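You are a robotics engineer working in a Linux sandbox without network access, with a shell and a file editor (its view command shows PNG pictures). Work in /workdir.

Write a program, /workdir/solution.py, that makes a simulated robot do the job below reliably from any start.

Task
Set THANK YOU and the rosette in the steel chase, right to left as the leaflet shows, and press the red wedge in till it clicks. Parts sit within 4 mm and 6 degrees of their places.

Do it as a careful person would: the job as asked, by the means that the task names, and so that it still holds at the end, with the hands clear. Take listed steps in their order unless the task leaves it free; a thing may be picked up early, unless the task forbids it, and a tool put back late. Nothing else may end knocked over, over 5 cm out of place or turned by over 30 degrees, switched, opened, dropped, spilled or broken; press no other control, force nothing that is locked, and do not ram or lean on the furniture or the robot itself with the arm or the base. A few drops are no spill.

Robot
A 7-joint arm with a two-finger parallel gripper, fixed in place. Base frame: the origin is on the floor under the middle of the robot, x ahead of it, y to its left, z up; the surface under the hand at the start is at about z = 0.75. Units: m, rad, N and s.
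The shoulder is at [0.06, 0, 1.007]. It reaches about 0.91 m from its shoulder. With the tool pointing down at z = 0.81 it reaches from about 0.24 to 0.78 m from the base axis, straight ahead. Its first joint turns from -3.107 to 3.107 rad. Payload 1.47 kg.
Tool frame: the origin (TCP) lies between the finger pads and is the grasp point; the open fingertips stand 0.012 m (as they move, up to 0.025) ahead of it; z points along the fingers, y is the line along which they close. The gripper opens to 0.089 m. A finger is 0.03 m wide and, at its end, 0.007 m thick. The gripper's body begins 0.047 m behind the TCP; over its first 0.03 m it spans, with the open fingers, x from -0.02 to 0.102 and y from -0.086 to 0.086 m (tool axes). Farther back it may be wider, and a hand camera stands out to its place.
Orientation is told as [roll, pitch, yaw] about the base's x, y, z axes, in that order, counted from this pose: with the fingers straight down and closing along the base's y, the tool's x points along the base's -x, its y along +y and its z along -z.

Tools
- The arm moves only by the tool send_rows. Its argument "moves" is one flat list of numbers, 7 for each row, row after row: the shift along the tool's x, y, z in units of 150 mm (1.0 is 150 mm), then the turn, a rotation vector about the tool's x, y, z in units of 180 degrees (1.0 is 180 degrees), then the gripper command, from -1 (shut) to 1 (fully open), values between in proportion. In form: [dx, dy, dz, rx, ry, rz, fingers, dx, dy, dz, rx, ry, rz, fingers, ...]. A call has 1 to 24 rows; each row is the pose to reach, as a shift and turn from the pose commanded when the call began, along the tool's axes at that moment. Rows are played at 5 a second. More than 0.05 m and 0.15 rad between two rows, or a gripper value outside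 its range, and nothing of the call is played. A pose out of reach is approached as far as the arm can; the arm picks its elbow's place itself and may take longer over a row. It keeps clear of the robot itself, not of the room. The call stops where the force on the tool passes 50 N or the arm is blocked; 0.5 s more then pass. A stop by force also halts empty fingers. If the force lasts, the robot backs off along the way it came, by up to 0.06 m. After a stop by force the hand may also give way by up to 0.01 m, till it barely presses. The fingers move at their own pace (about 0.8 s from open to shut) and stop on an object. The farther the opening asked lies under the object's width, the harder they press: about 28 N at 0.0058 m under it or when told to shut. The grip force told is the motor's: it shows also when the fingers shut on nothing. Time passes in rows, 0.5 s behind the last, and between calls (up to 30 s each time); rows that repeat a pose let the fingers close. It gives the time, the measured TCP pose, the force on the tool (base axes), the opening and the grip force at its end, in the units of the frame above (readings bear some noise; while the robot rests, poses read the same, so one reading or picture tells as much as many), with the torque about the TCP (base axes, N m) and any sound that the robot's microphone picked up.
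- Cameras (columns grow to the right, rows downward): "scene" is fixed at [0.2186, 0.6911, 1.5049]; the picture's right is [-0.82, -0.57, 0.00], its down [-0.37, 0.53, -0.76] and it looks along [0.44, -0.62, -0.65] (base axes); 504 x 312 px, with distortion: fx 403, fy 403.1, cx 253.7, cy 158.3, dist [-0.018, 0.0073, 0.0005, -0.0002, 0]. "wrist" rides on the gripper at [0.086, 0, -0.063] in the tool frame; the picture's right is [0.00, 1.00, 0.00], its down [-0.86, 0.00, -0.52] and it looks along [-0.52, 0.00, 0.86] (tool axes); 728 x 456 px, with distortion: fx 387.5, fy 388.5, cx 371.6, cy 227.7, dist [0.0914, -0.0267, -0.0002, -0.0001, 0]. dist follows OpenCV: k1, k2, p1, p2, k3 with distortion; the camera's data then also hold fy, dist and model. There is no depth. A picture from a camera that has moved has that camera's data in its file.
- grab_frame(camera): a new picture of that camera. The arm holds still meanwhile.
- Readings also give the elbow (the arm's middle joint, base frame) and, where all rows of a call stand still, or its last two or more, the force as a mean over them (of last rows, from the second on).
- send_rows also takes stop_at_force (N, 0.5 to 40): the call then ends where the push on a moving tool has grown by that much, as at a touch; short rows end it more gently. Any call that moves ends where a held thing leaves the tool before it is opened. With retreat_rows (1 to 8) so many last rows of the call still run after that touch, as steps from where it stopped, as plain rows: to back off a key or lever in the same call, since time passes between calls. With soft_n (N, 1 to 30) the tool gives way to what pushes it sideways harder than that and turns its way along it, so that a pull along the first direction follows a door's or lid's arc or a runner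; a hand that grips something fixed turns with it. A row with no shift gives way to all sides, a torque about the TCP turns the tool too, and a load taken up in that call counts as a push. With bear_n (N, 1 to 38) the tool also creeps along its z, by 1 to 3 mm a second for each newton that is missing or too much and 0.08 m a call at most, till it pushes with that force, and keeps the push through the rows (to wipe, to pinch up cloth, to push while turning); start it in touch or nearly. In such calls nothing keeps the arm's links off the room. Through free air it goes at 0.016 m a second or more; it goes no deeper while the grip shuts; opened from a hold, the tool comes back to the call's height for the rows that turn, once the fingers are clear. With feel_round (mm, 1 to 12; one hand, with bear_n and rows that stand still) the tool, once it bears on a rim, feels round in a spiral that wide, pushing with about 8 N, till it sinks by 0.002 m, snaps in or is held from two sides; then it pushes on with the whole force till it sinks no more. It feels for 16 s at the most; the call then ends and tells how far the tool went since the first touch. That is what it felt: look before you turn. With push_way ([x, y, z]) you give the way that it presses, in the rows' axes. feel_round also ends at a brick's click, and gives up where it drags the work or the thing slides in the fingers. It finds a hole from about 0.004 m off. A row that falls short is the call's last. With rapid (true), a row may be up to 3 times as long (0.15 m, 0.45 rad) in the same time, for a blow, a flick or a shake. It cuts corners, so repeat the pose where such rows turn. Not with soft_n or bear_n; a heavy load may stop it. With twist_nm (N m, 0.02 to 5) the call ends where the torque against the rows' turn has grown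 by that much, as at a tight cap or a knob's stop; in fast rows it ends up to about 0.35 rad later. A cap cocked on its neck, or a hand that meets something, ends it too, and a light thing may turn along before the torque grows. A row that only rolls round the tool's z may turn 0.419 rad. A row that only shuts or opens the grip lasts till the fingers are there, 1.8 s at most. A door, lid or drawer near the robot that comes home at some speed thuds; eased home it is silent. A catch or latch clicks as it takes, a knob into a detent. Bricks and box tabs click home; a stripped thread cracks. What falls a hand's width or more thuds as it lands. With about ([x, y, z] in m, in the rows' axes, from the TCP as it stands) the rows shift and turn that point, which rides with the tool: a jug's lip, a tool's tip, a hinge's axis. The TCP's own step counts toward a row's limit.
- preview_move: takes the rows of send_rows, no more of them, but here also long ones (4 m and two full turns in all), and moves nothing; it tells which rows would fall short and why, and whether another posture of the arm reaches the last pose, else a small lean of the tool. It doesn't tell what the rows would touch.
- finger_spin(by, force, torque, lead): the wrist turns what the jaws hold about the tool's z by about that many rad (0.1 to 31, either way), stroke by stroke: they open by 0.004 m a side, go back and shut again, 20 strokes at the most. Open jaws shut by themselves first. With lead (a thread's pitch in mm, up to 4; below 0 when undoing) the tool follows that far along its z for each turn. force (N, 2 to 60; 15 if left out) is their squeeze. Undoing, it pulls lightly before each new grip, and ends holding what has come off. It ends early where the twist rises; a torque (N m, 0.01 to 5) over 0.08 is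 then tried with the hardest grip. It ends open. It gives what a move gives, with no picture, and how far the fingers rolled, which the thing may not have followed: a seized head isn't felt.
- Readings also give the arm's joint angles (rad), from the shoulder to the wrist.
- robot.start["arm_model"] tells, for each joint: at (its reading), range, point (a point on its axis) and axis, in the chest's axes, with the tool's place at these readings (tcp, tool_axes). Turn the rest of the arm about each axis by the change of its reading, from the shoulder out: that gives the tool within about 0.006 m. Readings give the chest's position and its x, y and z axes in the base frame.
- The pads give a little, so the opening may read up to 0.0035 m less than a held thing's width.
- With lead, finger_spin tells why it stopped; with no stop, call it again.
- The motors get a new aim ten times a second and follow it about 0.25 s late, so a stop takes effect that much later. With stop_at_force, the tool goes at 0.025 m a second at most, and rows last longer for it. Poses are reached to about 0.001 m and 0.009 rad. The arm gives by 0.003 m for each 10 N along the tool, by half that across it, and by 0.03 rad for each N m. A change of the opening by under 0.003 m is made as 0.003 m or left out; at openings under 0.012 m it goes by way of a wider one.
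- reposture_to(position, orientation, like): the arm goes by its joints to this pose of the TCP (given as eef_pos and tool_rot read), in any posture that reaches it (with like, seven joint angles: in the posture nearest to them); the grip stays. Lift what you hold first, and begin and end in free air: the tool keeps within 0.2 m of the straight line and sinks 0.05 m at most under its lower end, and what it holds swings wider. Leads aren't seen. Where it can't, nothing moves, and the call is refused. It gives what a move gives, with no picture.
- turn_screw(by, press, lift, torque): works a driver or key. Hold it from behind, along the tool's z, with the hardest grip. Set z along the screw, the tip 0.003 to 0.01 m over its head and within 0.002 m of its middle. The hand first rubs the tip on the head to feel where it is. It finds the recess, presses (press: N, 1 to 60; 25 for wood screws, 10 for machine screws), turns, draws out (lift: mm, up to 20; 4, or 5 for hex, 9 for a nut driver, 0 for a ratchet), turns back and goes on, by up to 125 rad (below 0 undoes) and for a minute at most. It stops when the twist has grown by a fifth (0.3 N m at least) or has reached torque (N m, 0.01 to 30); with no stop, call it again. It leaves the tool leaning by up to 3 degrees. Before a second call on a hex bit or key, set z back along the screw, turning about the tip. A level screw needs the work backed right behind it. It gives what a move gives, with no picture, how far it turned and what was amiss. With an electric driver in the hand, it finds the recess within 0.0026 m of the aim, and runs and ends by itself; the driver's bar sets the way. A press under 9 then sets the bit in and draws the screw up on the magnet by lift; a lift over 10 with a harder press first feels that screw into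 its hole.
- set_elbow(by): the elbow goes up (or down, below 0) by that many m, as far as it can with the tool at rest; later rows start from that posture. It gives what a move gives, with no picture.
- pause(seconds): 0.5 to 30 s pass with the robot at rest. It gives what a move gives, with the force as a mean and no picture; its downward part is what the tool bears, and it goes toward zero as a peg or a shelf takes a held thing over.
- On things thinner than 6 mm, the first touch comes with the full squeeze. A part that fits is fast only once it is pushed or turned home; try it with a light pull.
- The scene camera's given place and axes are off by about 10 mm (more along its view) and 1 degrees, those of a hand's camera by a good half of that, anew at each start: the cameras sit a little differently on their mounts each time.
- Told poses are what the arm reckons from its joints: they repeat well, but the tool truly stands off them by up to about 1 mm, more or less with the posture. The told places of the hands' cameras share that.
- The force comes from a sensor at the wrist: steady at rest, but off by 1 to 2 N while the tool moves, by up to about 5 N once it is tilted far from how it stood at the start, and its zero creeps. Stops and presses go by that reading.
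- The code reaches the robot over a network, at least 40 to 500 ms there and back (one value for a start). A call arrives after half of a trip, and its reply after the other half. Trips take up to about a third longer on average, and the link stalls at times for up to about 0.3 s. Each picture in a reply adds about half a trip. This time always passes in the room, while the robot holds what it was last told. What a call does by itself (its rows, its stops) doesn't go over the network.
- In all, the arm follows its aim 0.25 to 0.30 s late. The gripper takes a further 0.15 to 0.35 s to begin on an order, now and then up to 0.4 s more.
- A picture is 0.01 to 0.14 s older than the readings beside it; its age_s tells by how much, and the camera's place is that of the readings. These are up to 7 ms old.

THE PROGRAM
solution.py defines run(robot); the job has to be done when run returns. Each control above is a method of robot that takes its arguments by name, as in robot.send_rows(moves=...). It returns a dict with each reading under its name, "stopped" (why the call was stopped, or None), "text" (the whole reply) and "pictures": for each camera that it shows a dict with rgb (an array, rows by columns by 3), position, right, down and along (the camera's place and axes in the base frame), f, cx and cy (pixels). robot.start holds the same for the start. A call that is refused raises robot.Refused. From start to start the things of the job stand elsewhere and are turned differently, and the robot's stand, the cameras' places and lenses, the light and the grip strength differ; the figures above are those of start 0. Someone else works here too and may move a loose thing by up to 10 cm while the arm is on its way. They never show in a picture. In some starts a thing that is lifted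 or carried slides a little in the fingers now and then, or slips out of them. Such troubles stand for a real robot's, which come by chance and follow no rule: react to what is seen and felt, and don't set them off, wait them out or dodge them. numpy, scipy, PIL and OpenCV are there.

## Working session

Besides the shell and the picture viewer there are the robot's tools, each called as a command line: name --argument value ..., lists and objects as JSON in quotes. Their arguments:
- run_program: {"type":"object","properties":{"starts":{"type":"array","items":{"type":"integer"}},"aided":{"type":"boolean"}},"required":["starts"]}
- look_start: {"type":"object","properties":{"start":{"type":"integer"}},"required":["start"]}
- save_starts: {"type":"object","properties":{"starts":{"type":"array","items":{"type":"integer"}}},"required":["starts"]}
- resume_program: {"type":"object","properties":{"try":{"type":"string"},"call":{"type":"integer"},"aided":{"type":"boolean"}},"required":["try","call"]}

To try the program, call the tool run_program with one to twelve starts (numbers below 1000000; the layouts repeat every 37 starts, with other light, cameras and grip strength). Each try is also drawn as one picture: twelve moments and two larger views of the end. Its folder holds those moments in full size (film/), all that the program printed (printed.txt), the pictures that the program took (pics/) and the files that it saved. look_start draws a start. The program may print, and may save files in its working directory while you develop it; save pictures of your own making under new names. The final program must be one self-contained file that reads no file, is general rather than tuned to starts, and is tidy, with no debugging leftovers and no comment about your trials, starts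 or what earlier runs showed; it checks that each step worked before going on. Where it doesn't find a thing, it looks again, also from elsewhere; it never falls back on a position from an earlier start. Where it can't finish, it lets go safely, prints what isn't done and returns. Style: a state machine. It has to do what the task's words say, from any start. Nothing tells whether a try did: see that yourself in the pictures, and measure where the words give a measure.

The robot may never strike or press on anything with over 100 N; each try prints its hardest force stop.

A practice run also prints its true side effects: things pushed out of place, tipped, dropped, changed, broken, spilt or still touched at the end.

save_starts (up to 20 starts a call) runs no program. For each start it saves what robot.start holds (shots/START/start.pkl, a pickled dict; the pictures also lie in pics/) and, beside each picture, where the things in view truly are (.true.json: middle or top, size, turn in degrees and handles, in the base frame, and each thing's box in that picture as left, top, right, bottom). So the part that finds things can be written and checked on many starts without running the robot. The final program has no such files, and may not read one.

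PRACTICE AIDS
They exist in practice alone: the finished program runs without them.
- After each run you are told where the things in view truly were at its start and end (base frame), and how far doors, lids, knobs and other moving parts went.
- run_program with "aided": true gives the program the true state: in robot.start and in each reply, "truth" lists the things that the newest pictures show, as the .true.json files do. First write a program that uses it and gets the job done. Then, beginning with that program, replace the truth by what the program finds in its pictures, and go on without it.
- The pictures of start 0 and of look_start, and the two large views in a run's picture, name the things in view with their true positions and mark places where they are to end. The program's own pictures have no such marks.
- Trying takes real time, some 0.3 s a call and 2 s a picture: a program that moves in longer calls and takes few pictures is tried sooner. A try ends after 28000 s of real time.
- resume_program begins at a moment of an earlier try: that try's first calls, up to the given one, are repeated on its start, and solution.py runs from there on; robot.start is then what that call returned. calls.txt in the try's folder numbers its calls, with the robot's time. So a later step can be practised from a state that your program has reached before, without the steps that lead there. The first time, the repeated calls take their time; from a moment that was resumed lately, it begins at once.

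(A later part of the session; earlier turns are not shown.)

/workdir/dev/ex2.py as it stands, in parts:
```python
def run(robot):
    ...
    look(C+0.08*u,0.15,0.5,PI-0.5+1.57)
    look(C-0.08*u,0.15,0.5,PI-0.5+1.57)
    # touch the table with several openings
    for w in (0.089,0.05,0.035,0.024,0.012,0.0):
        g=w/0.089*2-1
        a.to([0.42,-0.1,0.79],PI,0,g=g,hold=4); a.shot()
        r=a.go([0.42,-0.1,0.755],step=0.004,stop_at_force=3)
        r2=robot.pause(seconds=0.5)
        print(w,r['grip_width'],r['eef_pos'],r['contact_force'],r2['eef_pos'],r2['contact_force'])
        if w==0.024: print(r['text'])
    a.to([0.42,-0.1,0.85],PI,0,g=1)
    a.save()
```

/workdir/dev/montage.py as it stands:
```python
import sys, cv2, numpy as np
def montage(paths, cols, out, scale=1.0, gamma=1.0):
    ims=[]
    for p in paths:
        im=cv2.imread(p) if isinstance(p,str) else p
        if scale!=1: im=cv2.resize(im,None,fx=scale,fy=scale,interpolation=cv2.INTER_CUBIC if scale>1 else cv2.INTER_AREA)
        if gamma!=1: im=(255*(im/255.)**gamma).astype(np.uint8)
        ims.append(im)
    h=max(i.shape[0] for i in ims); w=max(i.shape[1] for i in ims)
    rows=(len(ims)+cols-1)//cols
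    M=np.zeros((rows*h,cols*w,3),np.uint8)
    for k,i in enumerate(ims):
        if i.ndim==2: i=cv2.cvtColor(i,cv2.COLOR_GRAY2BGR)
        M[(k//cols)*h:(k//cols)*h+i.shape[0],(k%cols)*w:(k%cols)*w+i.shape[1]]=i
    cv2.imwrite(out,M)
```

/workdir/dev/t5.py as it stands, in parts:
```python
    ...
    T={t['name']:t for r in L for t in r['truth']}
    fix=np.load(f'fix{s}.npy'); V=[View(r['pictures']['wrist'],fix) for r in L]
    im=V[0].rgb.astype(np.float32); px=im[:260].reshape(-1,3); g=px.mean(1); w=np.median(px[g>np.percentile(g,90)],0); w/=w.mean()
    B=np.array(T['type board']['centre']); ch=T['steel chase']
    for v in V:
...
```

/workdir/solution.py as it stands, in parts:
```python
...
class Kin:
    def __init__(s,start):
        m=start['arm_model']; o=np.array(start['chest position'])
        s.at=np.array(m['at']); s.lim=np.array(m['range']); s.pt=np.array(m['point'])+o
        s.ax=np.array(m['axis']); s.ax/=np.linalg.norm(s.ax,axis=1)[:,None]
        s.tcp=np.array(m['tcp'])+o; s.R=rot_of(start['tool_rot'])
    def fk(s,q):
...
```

```bash
mkdir -p /workdir/src; cd /workdir/src; cat > a_head.py <<'EOF'
"""Set THANK YOU and the rosette in the steel chase and lock the line with the red wedge.

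Everything is measured with the hand camera, which is first calibrated on the desk itself.
A part's frame has its origin in the part's middle, x along its width, y towards the top of
its letter and z out of its face. The chase's frame lies on the desk and has the same axes
as the letters set in it: the line begins at +x, by the arrow, and the wedge ends it at -x.
"""
import itertools
from dataclasses import dataclass
from functools import cached_property, lru_cache

import cv2
import numpy as np
from scipy.optimize import least_squares
from scipy.spatial.transform import Rotation

MM = 0.001
DEG = np.pi / 180
EX, EY, EZ = np.eye(3)


# ---------------------------------------------------------------- geometry

def turn(vector):
    return cv2.Rodrigues(np.asarray(vector, float))[0]


def turn_of(matrix):
    return Rotation.from_matrix(matrix).as_rotvec()


def unit(vector):
    return vector / np.maximum(np.linalg.norm(vector, axis=-1, keepdims=True), 1e-12)


def ramp(value, low, high):
    return np.clip((value - low) / (high - low), 0, 1)


def lattice(origin, step_x, step_y, columns, rows):
    return origin + np.arange(columns)[:, None] * step_x + np.arange(rows)[:, None, None] * step_y


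class Pose:
    """A rigid frame: the columns of R are its axes and p is its origin."""

    def __init__(self, R=np.eye(3), p=(0, 0, 0)):
        self.R, self.p = np.array(R, float), np.array(p, float)

    def __mul__(self, other):
        return Pose(self.R @ other.R, self.at(other.p))

    def inverse(self):
        return Pose(self.R.T, -self.p @ self.R)

    def at(self, points):
        return np.asarray(points) @ self.R.T + self.p

    def local(self, points):
        return (np.asarray(points) - self.p) @ self.R

    def shifted(self, vector):
        return Pose(self.R, self.p + vector)

    def apart(self, other):
        return np.linalg.norm(self.p - other.p), np.linalg.norm(turn_of(self.R.T @ other.R))


CORNER_SIGNS = np.array(list(itertools.product((-1, 1), repeat=3)))
QUARTER_TURNS = np.round(Rotation.create_group('O').as_matrix())


class Boxes:
    """A set of oriented boxes."""

    def __init__(self, R, middle, half):
        self.R, self.middle, self.half = R, middle, half

    @classmethod
    def of(cls, *spans):
        """Boxes along the axes, each given as (x0, x1, y0, y1, z0, z1) in mm."""
        ends = np.array(spans, float).reshape(-1, 3, 2) * MM
        return cls(np.tile(np.eye(3), (len(ends), 1, 1)), ends.mean(2), np.ptp(ends, axis=2) / 2)

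    def __add__(self, other):
        return Boxes(np.concatenate([self.R, other.R]), np.concatenate([self.middle, other.middle]),
                     np.concatenate([self.half, other.half]))

    def __getitem__(self, which):
        return Boxes(self.R[which], self.middle[which], self.half[which])

    def placed(self, pose):
        return Boxes(pose.R @ self.R, pose.at(self.middle), self.half)

    def corners(self):
        return self.middle[:, None] + (CORNER_SIGNS * self.half[:, None]) @ self.R.transpose(0, 2, 1)

    def lowest(self):
        return self.corners()[..., 2].min()

    def gaps(self, other):
        """Separation of each of these boxes from each of the others; below 0 where they overlap."""
        mine = self.R.transpose(0, 2, 1)[:, None]
        theirs = other.R.transpose(0, 2, 1)[None]
        crossed = np.cross(mine[:, :, :, None], theirs[:, :, None])
        crossed = crossed.reshape(len(self.half), len(other.half), 9, 3)
        size = crossed.shape[:2] + (3, 3)
        crossed = np.where(np.linalg.norm(crossed, axis=-1, keepdims=True) > 1e-3, unit(crossed), EZ)
        axes = np.concatenate([np.broadcast_to(mine, size), np.broadcast_to(theirs, size), crossed], 2)
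        between = np.abs(axes @ (other.middle[None] - self.middle[:, None])[..., None])
        reach = (np.abs(axes @ self.R[:, None]) @ self.half[:, None, :, None]
                 + np.abs(axes @ other.R[None]) @ other.half[None, :, :, None])
        return (between - reach)[..., 0].max(2)

    def hide(self, points, eye):
        """Which of the points lie behind a box, as seen from the eye."""
        start = (points[None] - self.middle[:, None]) @ self.R
        way = (eye - points)[None] @ self.R + 1e-12
        first, second = (-self.half[:, None] - start) / way, (self.half[:, None] - start) / way
        enter, leave = np.minimum(first, second).max(2), np.maximum(first, second).min(2)
        return ((enter < leave) & (leave > 0) & (enter < 1)).any(0)


NOTHING = Boxes.of()
EOF
cat > b_things.py <<'EOF'


# ---------------------------------------------------------------- the hand and the things

TOOL_DOWN = np.diag([-1.0, 1.0, -1.0])
FULL_OPENING = 89 * MM
FINGER_HALF_WIDTH = 15 * MM
CAMERA_PLACE = np.array([86, 0, -63]) * MM
CAMERA_AXIS = np.array([-0.517, 0, 0.856])


def tip_ahead(opening):
    """How far the fingertips stand ahead of the TCP."""
    return np.interp(opening / MM, [0, 24, 35, 50, 70, 89], [24.5, 25, 24.6, 22.9, 18.7, 12.3]) * MM


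def hand_boxes(opening, closed_to=None):
    """The hand in the tool frame, pads first, with the room that the pads sweep as they close."""
    tip, out = tip_ahead(opening) / MM, opening / MM / 2
    inner = out if closed_to is None else closed_to / MM / 2
    finger = [(-15, 15, inner, out + 7, -20, tip), (-10, 10, out + 2, out + 13.5, -20, tip - 7),
              (-19, 19, out + 1, out + 30, -47, tip - 39)]
    spans = [(x0, x1, side * y0, side * y1, z0, z1)
             for x0, x1, y0, y1, z0, z1 in finger for side in (1, -1)]
    return Boxes.of(*spans, (-22, 22, -86, 86, -77, -47), (22, 103, -45, 45, -150, -47),
                    (-40, 40, -86, 86, -150, -77), (-50, 50, -55, 55, -300, -150))


LINE = ['T', 'H', 'A', 'N', 'K', 'blank', 'Y', 'O', 'U', 'rosette', 'wedge']
SPARES = ['S', 'R', 'E']
WIDTH = dict(T=17.7, H=19.6, A=21.2, N=19.8, K=19.8, blank=12, Y=19.8, O=20.6, U=19.7,
             rosette=26.6, wedge=20, S=17.8, R=19.3, E=16.8)
TWO_WAY = {'N', 'O', 'rosette', 'blank', 'wedge'}

# Mirrored outlines as x, y pairs in mm; a second outline is a hole.
GLYPHS = {
    'T': [(-6.1, 10, 6.1, 10, 6.1, 6.1, 2.8, 6.1, 2.8, -10, -2.8, -10, -2.8, 6.1, -6.1, 6.1)],
    'H': [(-7, 10, -1.3, 10, -1.3, 2.9, 1.3, 2.9, 1.3, 10, 7, 10, 7, -10, 1.3, -10, 1.3, -1,
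           -1.3, -1, -1.3, -10, -7, -10)],
    'A': [(-5, 10, 5, 10, 7.7, -10, 2.1, -10, 1.6, -6.6, -1.6, -6.6, -2.1, -10, -7.7, -10),
          (0, 6.7, 1.2, -3.3, -1.2, -3.3)],
    'N': [(-7, 10, -1.8, 10, 1.6, 0.6, 1.6, 10, 7, 10, 7, -10, 1.9, -10, -1.6, -0.2, -1.6, -10, -7, -10)],
    'K': [(-6.4, 10, -0.9, 10, 1.4, 2.2, 1.4, 10, 7, 10, 7, -10, 1.4, -10, 1.4, -0.2, -1.2, -10,
           -7, -10, -3.5, 1.1)],
    'Y': [(-7, 10, -1.6, 10, 0, 3.7, 1.6, 10, 7, 10, 2.7, -4.6, 2.7, -10, -2.7, -10, -2.7, -4.6)],
    'O': [(-2.5, 10, 2.5, 10, 5.9, 8.4, 7.5, 5, 7.5, -5, 5.9, -8.4, 2.5, -10, -2.5, -10, -5.9, -8.4,
           -7.5, -5, -7.5, 5, -5.9, 8.4), (0, 6.3, 1.4, 5.4, 1.4, -5.4, 0, -6.3, -1.4, -5.4, -1.4, 5.4)],
    'U': [(-7, 10, -1.3, 10, -1.3, -5.4, 0, -6.3, 1.3, -5.4, 1.3, 10, 7, 10, 7, -5, 5.6, -8.5, 2.5, -10,
           -2.5, -10, -5.6, -8.5, -7, -5)],
    'S': [(-6, 4, -5, 8.2, -1.5, 10, 2, 10, 5, 8.3, 6, 4.5, 4.5, 1, -0.8, -3.2, -1.2, -5.4, 0, -6.2,
           1.2, -5.4, 1.2, -2.4, 6, -2.4, 5.4, -7.8, 2, -10, -2, -10, -5.2, -8, -6.1, -4.4, -4.6, -1,
           0.8, 3.4, 1.1, 5.6, 0, 6.3, -1.1, 5.6, -1.1, 4)],
    'R': [(6.7, 10, 6.7, -10, 1.2, -10, 1.2, -0.8, -1, -1, -1, -10, -6.4, -10, -6.4, -2.4, -4.4, 0.8,
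           -6.7, 3.4, -6.4, 7.6, -3, 10), (1.2, 6.4, 1.2, 2.5, -1.3, 2.8, -1.3, 6.1)],
    'E': [(-5.5, 10, 5.6, 10, 5.6, -10, -5.6, -10, -5.6, -6, 0, -6, 0, -1.6, -5.2, -1.6, -5.2, 2.3,
           0, 2.3, 0, 6, -5.5, 6)],
    'rosette': [tuple(c for a in np.arange(64) * np.pi / 32 for c in
                      (radius + 0.4 * np.cos(16 * a)) * np.array([np.cos(a), np.sin(a)]))
                for radius in (10, 8.6)],
}
GLYPH_STEP = 0.5 * MM

# Colour mixes in which the inside of an edge outshines its outside; 0 stands for any change.
BRIGHT = np.array([0.4, 0.35, 0.25])
DARK = -BRIGHT
WARM = np.array([1.0, 0, -1.0])
RED = np.array([0.7, -0.7, 0])
ANY = np.zeros(3)
WOOD_CLASS, FACE_CLASS, RED_CLASS = range(3)


def outline(ring, facing, mix, spacing, beyond=None, flip=False):
    """Edge samples round a flat ring of points.

    Each row holds the point, the way out of the ring, the face's normal, the normal of the face
    beyond the edge (0 for a marking) and the colour mix.
    """
    ring = np.asarray(ring, float)
    sense = np.sign(np.cross(ring, np.roll(ring, -1, 0)).sum(0) @ facing) * (-1 if flip else 1)
    rows = []
    for a, b in zip(ring, np.roll(ring, -1, 0)):
        count = max(1, round(np.linalg.norm(b - a) / spacing))
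        out = unit(np.cross(b - a, facing)) * sense
        other = np.zeros(3) if beyond is None else beyond(out)
        rows += [np.r_[a + (b - a) * (k + 0.5) / count, out, facing, other, mix] for k in range(count)]
    return np.array(rows)


def level_ring(pairs, height):
    return np.array([(x, y, height) for x, y in np.reshape(pairs, (-1, 2))]) * MM


def rectangle(x0, x1, y0, y1, height):
    return level_ring((x0, y0, x1, y0, x1, y1, x0, y1), height)


def prism_outline(section, half_depth, mix):
    """Silhouette samples of a convex x-z section (mm) drawn out along y."""
    section = np.array(section, float)
    ends = [np.insert(section, 1, side * half_depth, axis=1) * MM for side in (1, -1)]
    middle = ends[0].mean(0) * (1, 0, 1)
    sides = [np.array([ends[0][k - 1], ends[0][k], ends[1][k], ends[1][k - 1]]) for k in range(len(section))]
    faces = ends + sides
    normals = unit(np.array([np.cross(f[1] - f[0], f[2] - f[1]) for f in faces]))
    normals *= np.sign([(f[0] - middle) @ n for f, n in zip(faces, normals)])[:, None]
    offsets = np.array([f[0] @ n for f, n in zip(faces, normals)])
    rows = []
    for k, face in enumerate(faces):
        samples = outline(face, normals[k], mix, 3.5 * MM)
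        distance = np.abs(samples[:, :3] @ normals.T - offsets) + (np.arange(len(faces)) == k)
        samples[:, 9:12] = normals[distance.argmin(1)]
        rows.append(samples)
    return np.vstack(rows)


def upright_section(half_width, low, high):
    return [(-half_width, low), (half_width, low), (half_width, high), (-half_width, high)]


def skin(boxes, kind, top_kind, count=5):
    """Surface patches of boxes: point, normal, area in mm^2 and colour class."""
    steps = (np.arange(count) + 0.5) / count * 2 - 1
    rows = []
    for middle, half in zip(boxes.middle, boxes.half):
        for axis, sign, a, b in itertools.product(range(3), (1, -1), steps, steps):
            normal = sign * np.eye(3)[axis]
            point = middle + half * np.roll([sign, a, b], axis)
            area = 4 * half.prod() / half[axis] / count ** 2 / MM ** 2
            covered = (np.abs(point + normal * MM - boxes.middle) < boxes.half).all(1).any()
            if not covered:
                rows.append(np.r_[point, normal, area, top_kind if normal[2] > 0 else kind])
    return np.array(rows, np.float32)


class Shape:
    """What a part looks like and how much room it takes."""

    def __init__(self, name):
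        self.name = name
        half = WIDTH.get(name, 20) / 2
        if name == 'wedge':
            self.boxes = Boxes.of((-half, half, -12, 12, -18, 4), (-8, 8, -8, 8, 4, 18))
            body = [(-7, -18), (7, -18), (half, -12), (half, 4), (-half, 4), (-half, -12)]
            self.edges = np.vstack([prism_outline(body, 12, RED),
                                    prism_outline(upright_section(8, 4, 18), 8, RED)])
            self.skin = skin(self.boxes, RED_CLASS, RED_CLASS, 4)
        elif name == 'blank':
            self.boxes = Boxes.of((-half, half, -12, 12, -9.75, 9.75))
            self.edges = prism_outline(upright_section(half, -9.75, 9.75), 12, WARM)
            self.skin = skin(self.boxes, WOOD_CLASS, WOOD_CLASS)
        else:
            self.boxes = Boxes.of((-half, half, -12, 12, -11.6, 11.6))
            wood = prism_outline(upright_section(half - 0.1, -11.6, 10.4), 11.9, WARM)
            rings = [outline(level_ring(ring, 11.6), EZ, BRIGHT, 3 * MM, flip=k > 0)
                     for k, ring in enumerate(GLYPHS.get(name, []))]
            rim = outline(rectangle(0.2 - half, half - 0.2, -11.8, 11.8, 11.4), EZ, DARK, 3.5 * MM)
            self.edges = np.vstack([wood[wood[:, 8] < 0.5], rim] + rings)
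            self.skin = skin(self.boxes, WOOD_CLASS, FACE_CLASS)
        self.half = np.abs(self.boxes.corners()).max((0, 1))
        self.twins = [np.eye(3)]
        if name in TWO_WAY:
            self.twins += [np.diag([-1.0, -1.0, 1.0])]
        if name == 'blank':
            self.twins += [np.diag([1.0, -1.0, -1.0]), np.diag([-1.0, 1.0, -1.0])]

    @cached_property
    def glyph(self):
        """The face as a small picture, 23 mm square, with x to the right and y down."""
        fine = np.zeros((470, 470), np.uint8)
        for k, ring in enumerate(GLYPHS[self.name]):
            corners = np.round(np.reshape(ring, (-1, 2)) * 20 + 234.5).astype(np.int32)
            cv2.fillPoly(fine, [corners], 0 if k else 255)
        if self.name == 'rosette':
            cv2.circle(fine, (235, 235), 136, 150, 26)
            cv2.circle(fine, (235, 235), 90, 55, -1)
        small = cv2.resize(fine.astype(np.float32), (47, 47), interpolation=cv2.INTER_AREA)
        return cv2.GaussianBlur(small, (0, 0), 1.3)


shape_of = lru_cache(None)(Shape)

CHASE_TOP = 14 * MM
CHASE_FLOOR = 4 * MM
LINE_START = 111.3 * MM
LINE_END = -110.9 * MM
CHASE_BOXES = Boxes.of((-124, 124, 12.6, 30.5, 0, 14), (-124, 124, -30.5, -12.6, 0, 14),
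                       (111.3, 124, -13, 13, 0, 14), (-124, -110.9, -13, 13, 0, 14), (-124, 124, -13, 13, 0, 4))
CHASE_MARKS = [rectangle(-109.6, -91.5, 15.3, 26.7, 14), rectangle(-109.6, -91.5, -26.7, -15.3, 14)]
CHASE_ARROW = level_ring((79.6, -21.5, 91.6, -15.5, 91.6, -19.5, 109.6, -19.5, 109.6, -23.5, 91.6, -23.5,
                          91.6, -27.5), 14)
CHASE_EDGES = np.vstack([outline(rectangle(-123.8, 123.8, -30.4, 30.4, 14), EZ, ANY, 4 * MM),
                         outline(rectangle(-110.9, 111.3, -12.7, 12.7, 14), EZ, ANY, 4 * MM),
                         outline(CHASE_ARROW, EZ, BRIGHT, 2 * MM)]
                        + [outline(mark, EZ, RED, 2 * MM) for mark in CHASE_MARKS])

BOARD_TOP = 8 * MM
BOARD_BOXES = Boxes.of((-88, 88, -132, 132, 0, 8), *[(x - 1.5, x + 1.5, -131, 131, 8, 11)
                                                     for x in (-84, -28, 28, 84)])
BOARD_EDGES = outline(rectangle(-88, 88, -132, 132, 7.5), EZ, ANY, 6 * MM)
EOF
cat > c_vision.py <<'EOF'


# ---------------------------------------------------------------- pictures

class Optics:
    """What is learnt about the hand camera: how it sits on its mount, and its colour cast."""

    def __init__(self):
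        self.mount = np.zeros(6)
        self.white = np.ones(3, np.float32)
        self.margin = 61


class Picture:
    def __init__(self, data, tool, opening, optics):
        self.raw, self.tool, self.opening, self.optics = data['rgb'], tool, opening, optics
        self.focal = np.array([data['f'], data.get('fy', data['f'])], float)
        self.centre = np.array([data['cx'], data['cy']], float)
        self.dist = np.array(data.get('dist', np.zeros(5)), float)
        left, _, right = np.linalg.svd(np.column_stack([data['right'], data['down'], data['along']]))
        self.told = Pose(left @ right, data['position'])
        self.refresh()

    def refresh(self):
        """Take over the latest calibration."""
        self.camera = self.told * Pose(turn(self.optics.mount[3:]), self.optics.mount[:3])
        self.eye = self.camera.p
        for name in ('rgb', 'clear', 'tones', 'classes'):
            self.__dict__.pop(name, None)

    def project(self, points):
        local = self.camera.local(points)
        depth = np.maximum(local[..., 2], MM)
        x, y = local[..., 0] / depth, local[..., 1] / depth
        k1, k2, p1, p2 = self.dist[:4]
        r = np.minimum(x * x + y * y, 2.0)
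        gain = 1 + r * (k1 + r * k2)
        bent = np.stack([x * gain + 2 * p1 * x * y + p2 * (r + 2 * x * x),
                         y * gain + 2 * p2 * x * y + p1 * (r + 2 * y * y)], -1)
        return bent * self.focal + self.centre

    def slopes(self, points):
        """Pixels per metre as the points move along the base's axes, as (n, 2, 3)."""
        moved = self.project(points[:, None] + np.eye(3) * 1e-5) - self.project(points)[:, None]
        return moved.transpose(0, 2, 1) / 1e-5

    def rays(self, pixels):
        """Directions of pixels in the camera's frame."""
        matrix = np.array([[self.focal[0], 0, self.centre[0]], [0, self.focal[1], self.centre[1]], EZ])
        flat = cv2.undistortPoints(np.reshape(pixels, (-1, 1, 2)).astype(float), matrix, self.dist)[:, 0]
        return unit(np.c_[flat, np.ones(len(flat))])

    @staticmethod
    def read(image, pixels):
        """The image's values at pixels given as (rows, columns, 2); 0 outside it."""
        return cv2.remap(image, np.clip(pixels, -9, 9999).astype(np.float32), None, cv2.INTER_LINEAR)

    def sample(self, image, points):
        return self.read(image, self.project(points))

    def shows(self, points):
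        return self.sample(self.clear, np.reshape(points, (1, -1, 3)))[0] > 0.99

    def silhouette(self, boxes):
        mask = np.zeros(self.raw.shape[:2], np.uint8)
        for corners in self.project(boxes.corners()):
            cv2.fillConvexPoly(mask, cv2.convexHull(np.clip(corners, -9999, 9999).round().astype(np.int32)), 1)
        return mask

    @cached_property
    def rgb(self):
        return cv2.GaussianBlur(self.raw.astype(np.float32), (0, 0), 0.7) / self.optics.white

    @cached_property
    def clear(self):
        """1 where the fingers do not hide the desk."""
        fingers = self.silhouette(hand_boxes(self.opening)[:6].placed(self.tool))
        fingers[[0, -1]] = fingers[:, [0, -1]] = 0
        return 1 - cv2.dilate(fingers, np.ones((self.optics.margin,) * 2, np.uint8)).astype(np.float32)

    @cached_property
    def tones(self):
        """Per pixel: how warm, how pink, and how much warmer than the dark desk."""
        r, g, b = cv2.split(self.rgb)
        total = r + g + b + 3
        warm, pink = (r - b) / total, (r - 2 * g + b) / total
        brown = (r - b)[(warm > 0.1) & (np.abs(pink) < 0.06) & (self.clear > 0)]
        desk = np.clip(np.percentile(brown, 45), 10, 30) if len(brown) > 1000 else 18
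        return warm, pink, (r - b) / np.float32(desk)

    @cached_property
    def classes(self):
        """Evidence from -1 to 1 for bare wood, a stamp's face and red plastic."""
        warm, pink, level = self.tones
        red = ramp(pink, 0.14, 0.24) * ramp(warm, 0.1, 0.2)
        brown = ramp(warm, 0.05, 0.11) * (1 - red)
        pinkish = ramp(pink, 0.012, 0.04)
        wood = brown * (1 - 0.7 * pinkish) * (0.3 + 0.7 * ramp(level, 0.9, 1.9))
        face = brown * (0.15 + 0.85 * pinkish) * (0.5 + 0.5 * ramp(level, 0.4, 1.2))
        return ((2 * np.stack([wood, face, red]) - 1) * self.clear).astype(np.float32)


def plan_view(pictures, layer, points):
    """Mean of one layer of the pictures at the points, and how many pictures show each."""
    seen = [picture.sample(picture.clear, points) > 0.99 for picture in pictures]
    total = sum(picture.sample(layer(picture), points) * mask for picture, mask in zip(pictures, seen))
    count = np.sum(seen, 0)
    return total / np.maximum(count, 1), count


# ---------------------------------------------------------------- calibration

def matched_rays(pictures, middle):
    """Pairs of rays from two pictures each that meet at one feature on the desk."""
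    step, size = 0.8 * MM, 720
    corner = middle - step * size / 2 * (EX + EY)
    plane = lattice(corner, step * EX, step * EY, size, size)
    sift, features = cv2.SIFT_create(1500, contrastThreshold=0.02), []
    for picture in pictures:
        pixels = picture.project(plane)
        grey = picture.read(cv2.cvtColor(picture.raw, cv2.COLOR_RGB2GRAY), pixels)
        usable = cv2.erode((picture.read(picture.clear, pixels) > 0.99).astype(np.uint8), np.ones((13, 13)))
        keys, codes = sift.detectAndCompute(grey, usable)
        if len(keys) > 20:
            places = corner + np.array([(k.pt[0] - 0.25, k.pt[1] - 0.25, 0) for k in keys]) * step
            features.append((picture, places, codes, np.array([k.angle for k in keys]),
                             picture.rays(picture.project(places))))
    pairs = []
    for a, b in itertools.combinations(features, 2):
        for best, second in cv2.BFMatcher().knnMatch(a[2], b[2], k=2):
            i, j = best.queryIdx, best.trainIdx
            if (best.distance < 0.75 * second.distance and np.linalg.norm(a[1][i] - b[1][j]) < 60 * MM
                    and abs((a[3][i] - b[3][j] + 180) % 360 - 180) < 20):
                pairs.append((a[0].told, b[0].told, a[4][i], b[4][j]))
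    return pairs


def calibrate(optics, pictures, middle):
    """Find the camera's true seat from features seen from several sides; middle lies on the desk."""
    pairs = matched_rays(pictures, middle + 4 * MM * EZ)
    if len(pairs) < 80:
        return False
    axes = [np.array([pair[k].R for pair in pairs]) for k in (0, 1)]
    places = [np.array([pair[k].p for pair in pairs]) for k in (0, 1)]
    rays = [np.array([pair[k] for pair in pairs]) for k in (2, 3)]

    def meeting(mount):
        a, b = [(axes[k] @ (rays[k] @ turn(mount[3:]).T)[..., None])[..., 0] for k in (0, 1)]
        eyes = [places[k] + axes[k] @ mount[:3] for k in (0, 1)]
        normal, base = np.cross(a, b), eyes[1] - eyes[0]
        sine = np.linalg.norm(normal, axis=1) + 1e-9
        reach = (np.cross(base, b) * normal).sum(1) / sine ** 2
        miss = (base * normal).sum(1) / sine * 0.25 / np.maximum(reach, 0.05)
        return miss, eyes[0][:, 2] + a[:, 2] * reach - middle[2], sine

    def errors(mount, on_desk):
        miss, height, sine = meeting(mount)
        return np.r_[miss, (height * sine)[on_desk], mount[:3] * 0.02, mount[3:] * 0.01]

    mount, on_desk = optics.mount, []
    for scale in (3, 1, 0.3, 0.3, 0.3):
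        mount = least_squares(errors, mount, args=(on_desk,), loss='cauchy', f_scale=scale * MM,
                              x_scale=[MM] * 3 + [3 * MM] * 3).x
        miss, height, _ = meeting(mount)
        near = height[(np.abs(height) < 6 * MM) & (np.abs(miss) < MM)]
        if scale < 1 and len(near) > 30:
            on_desk = np.flatnonzero(np.abs(height - np.median(near)) < 2 * MM)
    if np.median(np.abs(miss)) > 0.6 * MM:
        return False
    pixels = np.vstack([picture.raw[::4, ::4].reshape(-1, 3) for picture in pictures]).astype(np.float32)
    paper = np.median(pixels[pixels.min(1) > np.percentile(pixels.min(1), 90)], 0)
    optics.mount, optics.white, optics.margin = mount, paper / paper.mean(), 7
    for picture in pictures:
        picture.refresh()
    return True


# ---------------------------------------------------------------- fitting shapes to pictures

def edge_offsets(picture, edges, pose, reach, cover):
    """Look for each visible edge sample across its edge.

    Gives the rows of the pose's linear equations, the offsets found (m) and their contrasts.
    """
    points = pose.at(edges[:, :3])
    sight = unit(pose.local(picture.eye) - edges[:, :3])
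    facing, beyond = (edges[:, 6:9] * sight).sum(1), (edges[:, 9:12] * sight).sum(1)
    marking = ~edges[:, 9:12].any(1)
    keep = np.where(marking, facing > 0.2, (facing > 0) & (beyond <= 0))
    keep &= ~cover.hide(points + (sight * 2 * MM + edges[:, 3:6] * 0.7 * MM) @ pose.R.T, picture.eye)
    keep &= picture.shows(points)
    if not keep.any():
        return np.zeros((0, 6)), np.zeros(0), np.zeros(0)
    edges, points = edges[keep], points[keep]
    pixels, slopes = picture.project(points), picture.slopes(points)
    along = unit((slopes @ (np.cross(edges[:, 6:9], edges[:, 3:6]) @ pose.R.T)[..., None])[..., 0])
    across = along[:, ::-1] * (1, -1)
    pull = (across[:, None] @ slopes)[:, 0]
    sense = np.sign((pull * (edges[:, 3:6] @ pose.R.T)).sum(1))[:, None]
    across, pull = across * sense, pull * sense
    scale = np.linalg.norm(pull, axis=1)
    span = np.maximum(reach * scale, 1.6)
    steps = np.linspace(-1, 1, 21) * span[:, None]
    line = pixels[:, None] + steps[..., None] * across[:, None]
    change = sum(picture.read(picture.rgb, line + (side * along - across)[:, None])
                 - picture.read(picture.rgb, line + (side * along + across)[:, None]) for side in (-0.8, 0.8)) / 2
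    mix = edges[:, 12:15]
    contrast = np.where(mix.any(1)[:, None], (change * mix[:, None]).sum(2), np.linalg.norm(change, axis=2) / 1.7)
    contrast *= picture.read(picture.clear, line + 1.5 * np.sign(steps)[..., None] * across[:, None]) > 0.99
    peak = (contrast[:, 1:-1] >= contrast[:, :-2]) & (contrast[:, 1:-1] > contrast[:, 2:])
    merit = np.sqrt(np.maximum(contrast[:, 1:-1], 0)) * peak * (1 - 0.5 * np.linspace(-0.9, 0.9, 19) ** 2)
    rows, best = np.arange(len(points)), merit.argmax(1) + 1
    before, top, after = (contrast[rows, best + k] for k in (-1, 0, 1))
    fine = np.clip((before - after) / np.minimum(2 * (before - 2 * top + after), -1e-6), -0.5, 0.5)
    offset = (steps[rows, best] + fine * span / 10) / scale
    way = pull / scale[:, None]
    return np.c_[way, np.cross(points - pose.p, way)], offset, top * (merit.max(1) > 0)


def fit_edges(pictures, edges, pose, reaches, cover=lambda pose: NOTHING, freedom=np.eye(6), firmness=(5, 20)):
    """Move a pose until its edges lie on those in the pictures.

    reaches are the search ranges (mm) of the passes, freedom's columns the motions allowed, and
    firmness how far (mm, degrees) the given pose may be off. Also gives the share of edges found.
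    """
    start, support = pose, 0.0
    prior = np.diag(1 / np.repeat([firmness[0] * MM, firmness[1] * DEG], 3) ** 2)
    for reach in np.array(reaches) * MM:
        found = [edge_offsets(picture, edges, pose, reach, cover(pose)) for picture in pictures]
        rows, offset, contrast = (np.concatenate(part) for part in zip(*found))
        if len(offset) < 10:
            return pose, 0.0
        drift = np.r_[pose.p - start.p, turn_of(pose.R @ start.R.T)]
        strength, step = ramp(contrast, 2, 12), np.zeros(6)
        for _ in range(4):
            weight = strength / (1 + ((offset - rows @ step) / (0.3 * reach)) ** 2) ** 2 / MM ** 2
            normal = freedom.T @ (rows.T @ (rows * weight[:, None]) + prior) @ freedom
            step = freedom @ np.linalg.solve(normal, freedom.T @ (rows.T @ (weight * offset) - prior @ drift))
        pose = Pose(turn(step[3:]) @ pose.R, pose.p + step[:3])
        support = np.mean(ramp(contrast, 2, 6) * np.exp(-((offset - rows @ step) / (0.8 * MM)) ** 2))
    return pose, support


ON_DESK = np.eye(6)[:, [0, 1, 5]]


class Region:
    """The pictures' colour evidence round one place, to rate many poses of a shape at once."""

    def __init__(self, pictures, middle, taken=NOTHING):
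        self.middle, self.views = middle, []
        for picture in pictures:
            to_eye = picture.eye - middle
            axis = unit(-to_eye)
            right = unit(np.cross(axis, picture.camera.R[:, 1]))
            axes = np.array([right, np.cross(axis, right), axis])
            pixels = picture.project(lattice(middle - 40 * MM * (axes[0] + axes[1]), axes[0] * MM, axes[1] * MM, 81, 81))
            free = 1 - picture.silhouette(taken).astype(np.float32)
            layers = np.stack([picture.read(layer, pixels) for layer in picture.classes])
            layers = np.minimum(layers, 2 * picture.read(free, pixels) - 0.1)
            layers = np.stack([cv2.GaussianBlur(layer, (0, 0), 1.0) for layer in layers])
            self.views.append((axes.astype(np.float32), np.float32(np.linalg.norm(to_eye)), layers.ravel()))

    def rate(self, shape, turns, places):
        """Area (mm^2, mean over the pictures) that each pose explains, less what speaks against it."""
        points, normals, area = shape.skin[:, :3].T, shape.skin[:, 3:6].T, shape.skin[:, 6]
        layer = shape.skin[:, 7].astype(np.int32) * 81 * 81
        turns, shifts = turns.astype(np.float32), (places - self.middle).astype(np.float32)
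        total = 0
        for axes, distance, layers in self.views:
            local = axes @ turns
            seen = (local.reshape(-1, 3) @ points).reshape(len(turns), 3, -1) + (shifts @ axes.T)[..., None]
            zoom = distance * 1000 / (distance + seen[:, 2])
            column, row = (np.clip(seen[:, k] * zoom + 40.5, 0, 80).astype(np.int32) for k in (0, 1))
            total += (layers[layer + row * 81 + column] * np.maximum(-local[:, 2] @ normals, 0)) @ area
        return total / len(self.views)

    def search(self, shape):
        """The best few poses of the shape here, out of all its turns."""
        random = np.random.default_rng(0)
        turns = np.concatenate([Rotation.random(1000, random).as_matrix()]
                               + [turn(EZ * k * 10 * DEG) @ QUARTER_TURNS for k in range(9)])
        places = np.tile(self.middle, (len(turns), 1))
        rates = self.rate(shape, turns, places)
        for keep, tries, passes, shift, angle in ((90, 4, 3, 2.5, 9), (30, 6, 4, 1.5, 6), (8, 16, 6, 0.7, 3)):
            order = np.argsort(-rates)[:keep]
            turns, places, rates = turns[order], places[order], rates[order]
            for _ in range(passes):
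                spins = Rotation.from_rotvec(random.normal(0, angle * DEG / 1.5, (keep * tries, 3))).as_matrix()
                new_turns = spins @ np.repeat(turns, tries, 0)
                new_places = np.repeat(places, tries, 0) + random.normal(0, shift * MM / 1.5, (keep * tries, 3))
                new_rates = self.rate(shape, new_turns, new_places)
                best = new_rates.reshape(keep, tries).argmax(1) + np.arange(keep) * tries
                better = new_rates[best] > rates
                best = best[better]
                turns[better], places[better], rates[better] = new_turns[best], new_places[best], new_rates[best]
        poses = []
        for k in np.argsort(-rates):
            pose = Pose(turns[k], places[k])
            if all(pose.apart(other * Pose(twin))[1] > 15 * DEG for other in poses for twin in shape.twins):
                poses.append(pose)
        return poses[:3]


def face_views(pictures, pose, margin, cover=NOTHING):
    """Flat views of a letter block's face, each with a weight for how well it is seen."""
    size = 47 + 2 * margin
    corner = np.array([-GLYPH_STEP * (size // 2)] * 2 + [11.6 * MM])
    face = pose.at(lattice(corner, EX * GLYPH_STEP, EY * GLYPH_STEP, size, size))
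    probes = pose.at([(x * MM, y * MM, 13 * MM) for x in (-6, 0, 6) for y in (-8, 0, 8)])
    views = []
    for picture in pictures:
        sight = picture.eye - probes[4]
        slant = unit(sight) @ pose.R[:, 2]
        if slant > 0.22 and picture.shows(probes).all() and cover.hide(probes, picture.eye).sum() < 2:
            views.append((picture.sample(picture.rgb, face) @ BRIGHT.astype(np.float32),
                          slant * 0.3 / np.linalg.norm(sight)))
    return views


def glyph_inset(shape):
    inset = max(0, round(23.5 - (shape.half[0] - MM) / GLYPH_STEP))
    return slice(1, -1), slice(inset, 47 - inset)


def glyph_match(pictures, shape, pose, cover=NOTHING):
    """Correlation of the face with the shape's glyph, and how well the face is seen."""
    views, window = face_views(pictures, pose, 0, cover), glyph_inset(shape)
    if not views:
        return 0.0, 0.0
    matches = [cv2.matchTemplate(view[window], shape.glyph[window], cv2.TM_CCOEFF_NORMED)[0, 0] for view, _ in views]
    weights = np.array([weight for _, weight in views])
    return float(np.average(matches, weights=weights ** 2)), weights.max()


def glyph_guesses(pictures, pose, names, cover):
    """The letters and poses that suit the face of a roughly placed block, best first."""
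    guesses = []
    for angle in (quarter * 90 + nudge for quarter in range(4) for nudge in (-7, 0, 7)):
        turned = pose * Pose(turn(EZ * angle * DEG))
        views = sorted(face_views(pictures, turned, 8, cover), key=lambda view: -view[1])[:3]
        if not views:
            continue
        merged = sum(view * np.float32(weight / (view.std() + 1)) for view, weight in views)
        for name in names:
            shape = shape_of(name)
            window = glyph_inset(shape)
            match = cv2.matchTemplate(merged[:, window[1].start:window[1].stop + 16][1:-1], shape.glyph[window],
                                      cv2.TM_CCOEFF_NORMED)
            _, best, _, (column, row) = cv2.minMaxLoc(match)
            shift = Pose(p=np.array([column - 8, row - 8, 0]) * GLYPH_STEP)
            guesses.append((best, name, round(angle / 90) % (2 if name in TWO_WAY else 4), turned * shift))
    distinct = {}
    for best, name, quarter, guess in sorted(guesses, key=lambda guess: -guess[0]):
        distinct.setdefault((name, quarter), (best, name, guess))
    return list(distinct.values())


@dataclass(eq=False)
class Part:
    """A part as last seen; sure is False for a letter block whose face has not been read."""
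    name: str
    pose: Pose
    merit: float = 0.0
    sure: bool = True

    @property
    def shape(self):
        return shape_of(self.name)

    @property
    def boxes(self):
        return self.shape.boxes.placed(self.pose)


def fit_part(pictures, shape, pose, cover, reaches=(2.5, 2, 1.5, 1.2), **options):
    own = Boxes(shape.boxes.R, shape.boxes.middle, shape.boxes.half - 1.2 * MM)
    return fit_edges(pictures, shape.edges, pose, reaches, lambda now: cover + own.placed(now), **options)
EOF
cat > ../dev/build.py <<'EOF'
import glob,sys
src=''.join(open(f).read() for f in sorted(glob.glob('/workdir/src/*.py')))
open('/workdir/dev/sol.py','w').write(src)
if len(sys.argv)>1:
    extra=''.join('\n\n'+open(f'/workdir/dev/{n}').read() for n in sys.argv[1:] if n!='final')
    open('/workdir/solution.py','w').write(src+extra)
EOF
cd ../dev; python3 build.py; cat > util.py <<'EOF'
import pickle, time, glob
from sol import *
import sol
from montage import montage
np.set_printoptions(precision=3,suppress=True,linewidth=170)
def tool_of(r): return Pose(Rotation.from_euler('xyz',r['tool_rot']).as_matrix()@TOOL_DOWN,r['eef_pos'])
def load_old(path,n=6):
    L=pickle.load(open(path,'rb')); o=Optics()
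    P=[Picture(r['pictures']['wrist'],tool_of(r['state']),r['state']['grip_width'],o) for r in L]
    T={t['name'].replace('letter ','').replace(' block','').replace(' space','').replace('locking ',''):t for r in L for t in r.get('truth',[])}
    T={(k.upper() if len(k)==1 else k):v for k,v in T.items()}
    B=np.array(T['type board']['centre']); B[2]=0.75
    ok=calibrate(o,P[:n],B)
    return P,T,o,ok
def true_pose(t): return Pose(turn(EZ*t['yaw']*DEG),t['centre'])
def draw(pic,items,centre=None,size=0.03,out=200,gamma=0.7):
    """items: list of (edges,pose,colour)"""
    if centre is None: k=out/pic.raw.shape[1]; A=np.array([[k,0,0],[0,k,0]]); shape=(out,int(pic.raw.shape[0]*k))
    else:
        uv=pic.project(centre); s=size*pic.focal[0]/pic.camera.local(centre)[2]; k=out/2/s
        A=np.array([[k,0,out/2-k*uv[0]],[0,k,out/2-k*uv[1]]]); shape=(out,out)
    im=cv2.warpAffine(np.ascontiguousarray(pic.raw[...,::-1]),A,shape,flags=cv2.INTER_CUBIC)
    im=(255*(im/255.)**gamma).astype(np.uint8)
    for e,pose,col in items:
        sight=unit(pose.local(pic.eye)-e[:,:3]); f=(e[:,6:9]*sight).sum(1); b=(e[:,9:12]*sight).sum(1)
        keep=np.where(~e[:,9:12].any(1),f>0.1,(f>0)&(b<=0))
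        for u in pic.project(pose.at(e[keep,:3]))@A[:,:2].T+A[:,2]:
            if np.abs(u).max()<5000: cv2.circle(im,(int(u[0]*16),int(u[1]*16)),16,col,-1,cv2.LINE_AA,4)
    return im
EOF
cat > t6.py <<'EOF'
from util import *
for s in (0,2,11,24,30,35):
    t=time.time(); P,T,o,ok=load_old(f'../runs/006_start{s}/log.pkl'); print(s,ok,o.mount*1e3,o.white,round(time.time()-t,1))
    E=[];out=[]
    for n,tr in T.items():
        if n in WIDTH and tr['tilt']<1:
            sh=shape_of(n); p0=true_pose(tr); V=[p for p in P if p.shows(p0.p)[0]]
            pose,sup=fit_part(V,sh,p0,NOTHING); m=glyph_match(V,sh,pose)[0] if n in GLYPHS else 0
            E.append(np.r_[(pose.p-p0.p)*1e3,turn_of(pose.R@p0.R.T)/DEG]); out.append(f'{n}:{sup:.2f}/{m:.2f}')
    print(' ',*out); print('  mean',np.mean(E,0),'sd',np.std(E,0))
    c=true_pose(T['steel chase']); c.p[2]=0.75; pose,sup=fit_edges(P,CHASE_EDGES,c,(3,2,1.2)); print('  chase',(pose.p-c.p)*1e3,turn_of(pose.R@c.R.T)/DEG,sup)
    c=Pose(p=T['type board']['centre']); c.p[2]=0.75; pose,sup=fit_edges(P,BOARD_EDGES,c,(3,2,1.2)); print('  board',(pose.p-c.p)*1e3,turn_of(pose.R@c.R.T)/DEG,sup)
EOF
python3 t6.py
```

```text
0 True [  0.097   6.296   2.669 -12.864  -5.368   0.635] [0.981 0.997 1.021] 3.3
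  H:0.76/0.99 A:0.72/0.97 K:0.75/0.99 blank:0.67/0.00 U:0.79/0.99 rosette:0.55/0.68 S:0.68/0.66 R:0.68/0.77 E:0.75/0.99
  mean [ 0.003 -0.464 -0.827  0.613 -0.138  0.07 ] sd [0.187 0.219 0.136 0.751 0.351 0.281]
  chase [-0.065 -0.027 -0.454] [ 0.008 -0.117 -0.428] 0.688793430892985
  board [-0.147 -0.315 -0.847] [-0.041  0.    -0.139] 0.7696912573787961
2 True [ -4.291  -1.904  10.961   1.755 -15.342   6.094] [0.989 1.    1.011] 2.4
  T:0.70/0.85 H:0.80/0.99 A:0.77/0.98 N:0.73/0.90 K:0.79/0.99 blank:0.56/0.00 Y:0.65/0.77 O:0.71/0.89 R:0.71/0.88 S:0.73/0.87 E:0.76/0.98
  mean [-0.459  0.233 -0.777  0.253  0.304 -0.427] sd [0.382 0.348 0.218 0.316 0.429 0.447]
  chase [-0.648  1.613 -1.032] [-0.091 -0.291  0.099] 0.6795768632857428
  board [-0.459  0.363 -1.054] [ 0.046  0.217 -0.344] 0.7299570608835123
11 True [  0.641  -4.266  -4.942 -12.695   5.609   4.515] [0.986 0.992 1.022] 2.3
  H:0.68/0.92 N:0.68/0.85 K:0.71/0.90 Y:0.72/0.95 O:0.76/0.92 U:0.65/0.85 rosette:0.59/0.81 S:0.72/0.92 R:0.76/0.95 E:0.68/0.91
  mean [ 0.539  0.065 -1.048  0.03   0.284  0.212] sd [0.222 0.142 0.147 0.34  0.695 0.456]
  chase [ 1.707  0.364 -0.129] [-0.124  0.075  0.144] 0.7839486140955969
  board [ 0.458  0.192 -1.412] [-0.148 -0.11   0.005] 0.7500630721956939
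24 True [-3.006  4.014 -6.341 -1.687  2.36   0.87 ] [0.961 0.998 1.042] 1.9
  T:0.65/0.82 H:0.75/0.99 A:0.73/0.98 K:0.78/0.99 blank:0.67/0.00 Y:0.66/0.85 U:0.72/0.82 rosette:0.57/0.71 R:0.73/0.81 S:0.66/0.79 E:0.77/0.99
  mean [ 0.625  0.476 -0.71  -0.367  0.351  0.075] sd [0.169 0.229 0.303 1.737 0.512 0.353]
  chase [ 1.452  0.473 -0.081] [-0.104  0.004  0.51 ] 0.7901687829357301
  board [ 0.541  0.665 -0.745] [-0.139  0.054  0.08 ] 0.7858260927447609
30 True [-1.221  0.598  6.607 -1.562  6.333  8.809] [0.97  0.993 1.037] 2.2
  T:0.69/0.86 H:0.78/0.99 A:0.76/0.99 N:0.72/0.92 K:0.79/0.99 blank:0.63/0.00 Y:0.71/0.89 U:0.76/0.88 S:0.76/0.85 R:0.73/0.87 E:0.82/0.99
  mean [-0.542 -0.221 -0.43  -0.208  0.08  -0.124] sd [0.098 0.061 0.14  0.523 0.82  0.361]
  chase [-0.746 -0.46   0.364] [-0.095 -0.229 -0.134] 0.8212606351526167
  board [-0.638 -0.055 -0.474] [-0.     0.093  0.023] 0.8043101252439101
35 True [ 1.647 -0.625  4.752  1.558 -3.565 -0.417] [0.984 0.992 1.023] 2.2
  A:0.71/0.93 N:0.65/0.90 K:0.74/0.94 blank:0.76/0.00 Y:0.68/0.90 O:0.69/0.90 U:0.73/0.88 rosette:0.48/0.73 S:0.70/0.83 R:0.70/0.86 E:0.74/0.91
  mean [-0.04   0.988 -0.475  0.285  0.229 -0.1  ] sd [0.144 0.136 0.145 0.446 0.591 0.3  ]
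  chase [ 0.53   0.865 -0.42 ] [ 0.157  0.158 -0.385] 0.8331848379634975
  board [-0.214  0.996 -0.518] [0.086 0.021 0.026] 0.7867521644721311
```

```bash
cd /workdir/dev; cat > t7.py <<'EOF'
from util import *
ims=[]
for s in (0,2,24):
    P,T,o,ok=load_old(f'../runs/006_start{s}/log.pkl')
    p=P[1]; im=p.raw[...,::-1].copy(); im=(255*(im/255.)**0.6).astype(np.uint8)
    cs,_=cv2.findContours((p.clear<0.5).astype(np.uint8),cv2.RETR_LIST,cv2.CHAIN_APPROX_NONE); cv2.drawContours(im,cs,-1,(0,255,0),1)
    ims.append(im[220:,180:580])
P,T,o,ok=load_old('../runs/005_start1/log.pkl',5)
for p in (P[16],P[18],P[19]):
    p.refresh(); im=p.raw[...,::-1].copy(); im=(255*(im/255.)**0.6).astype(np.uint8)
    for c in p.project(hand_boxes(p.opening)[:6].placed(p.tool).corners()): cv2.polylines(im,[cv2.convexHull(c.round().astype(np.int32))],True,(0,255,0))
    ims.append(im[220:,100:620])
sh=shape_of('wedge'); pose,sup=fit_part(P[5:9],sh,true_pose(T['wedge']),NOTHING); print(pose.p,sup)
w=[draw(p,[(sh.edges,pose,(0,255,0))],pose.p,0.028,390) for p in P[5:9]]
montage(ims,3,'m1.png'); montage(w,4,'m2.png'); montage(['m1.png','m2.png'],1,'m1.png')
EOF
python3 t7.py
```

```text
[ 0.581 -0.101  0.773] 0.17640946797015705
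```

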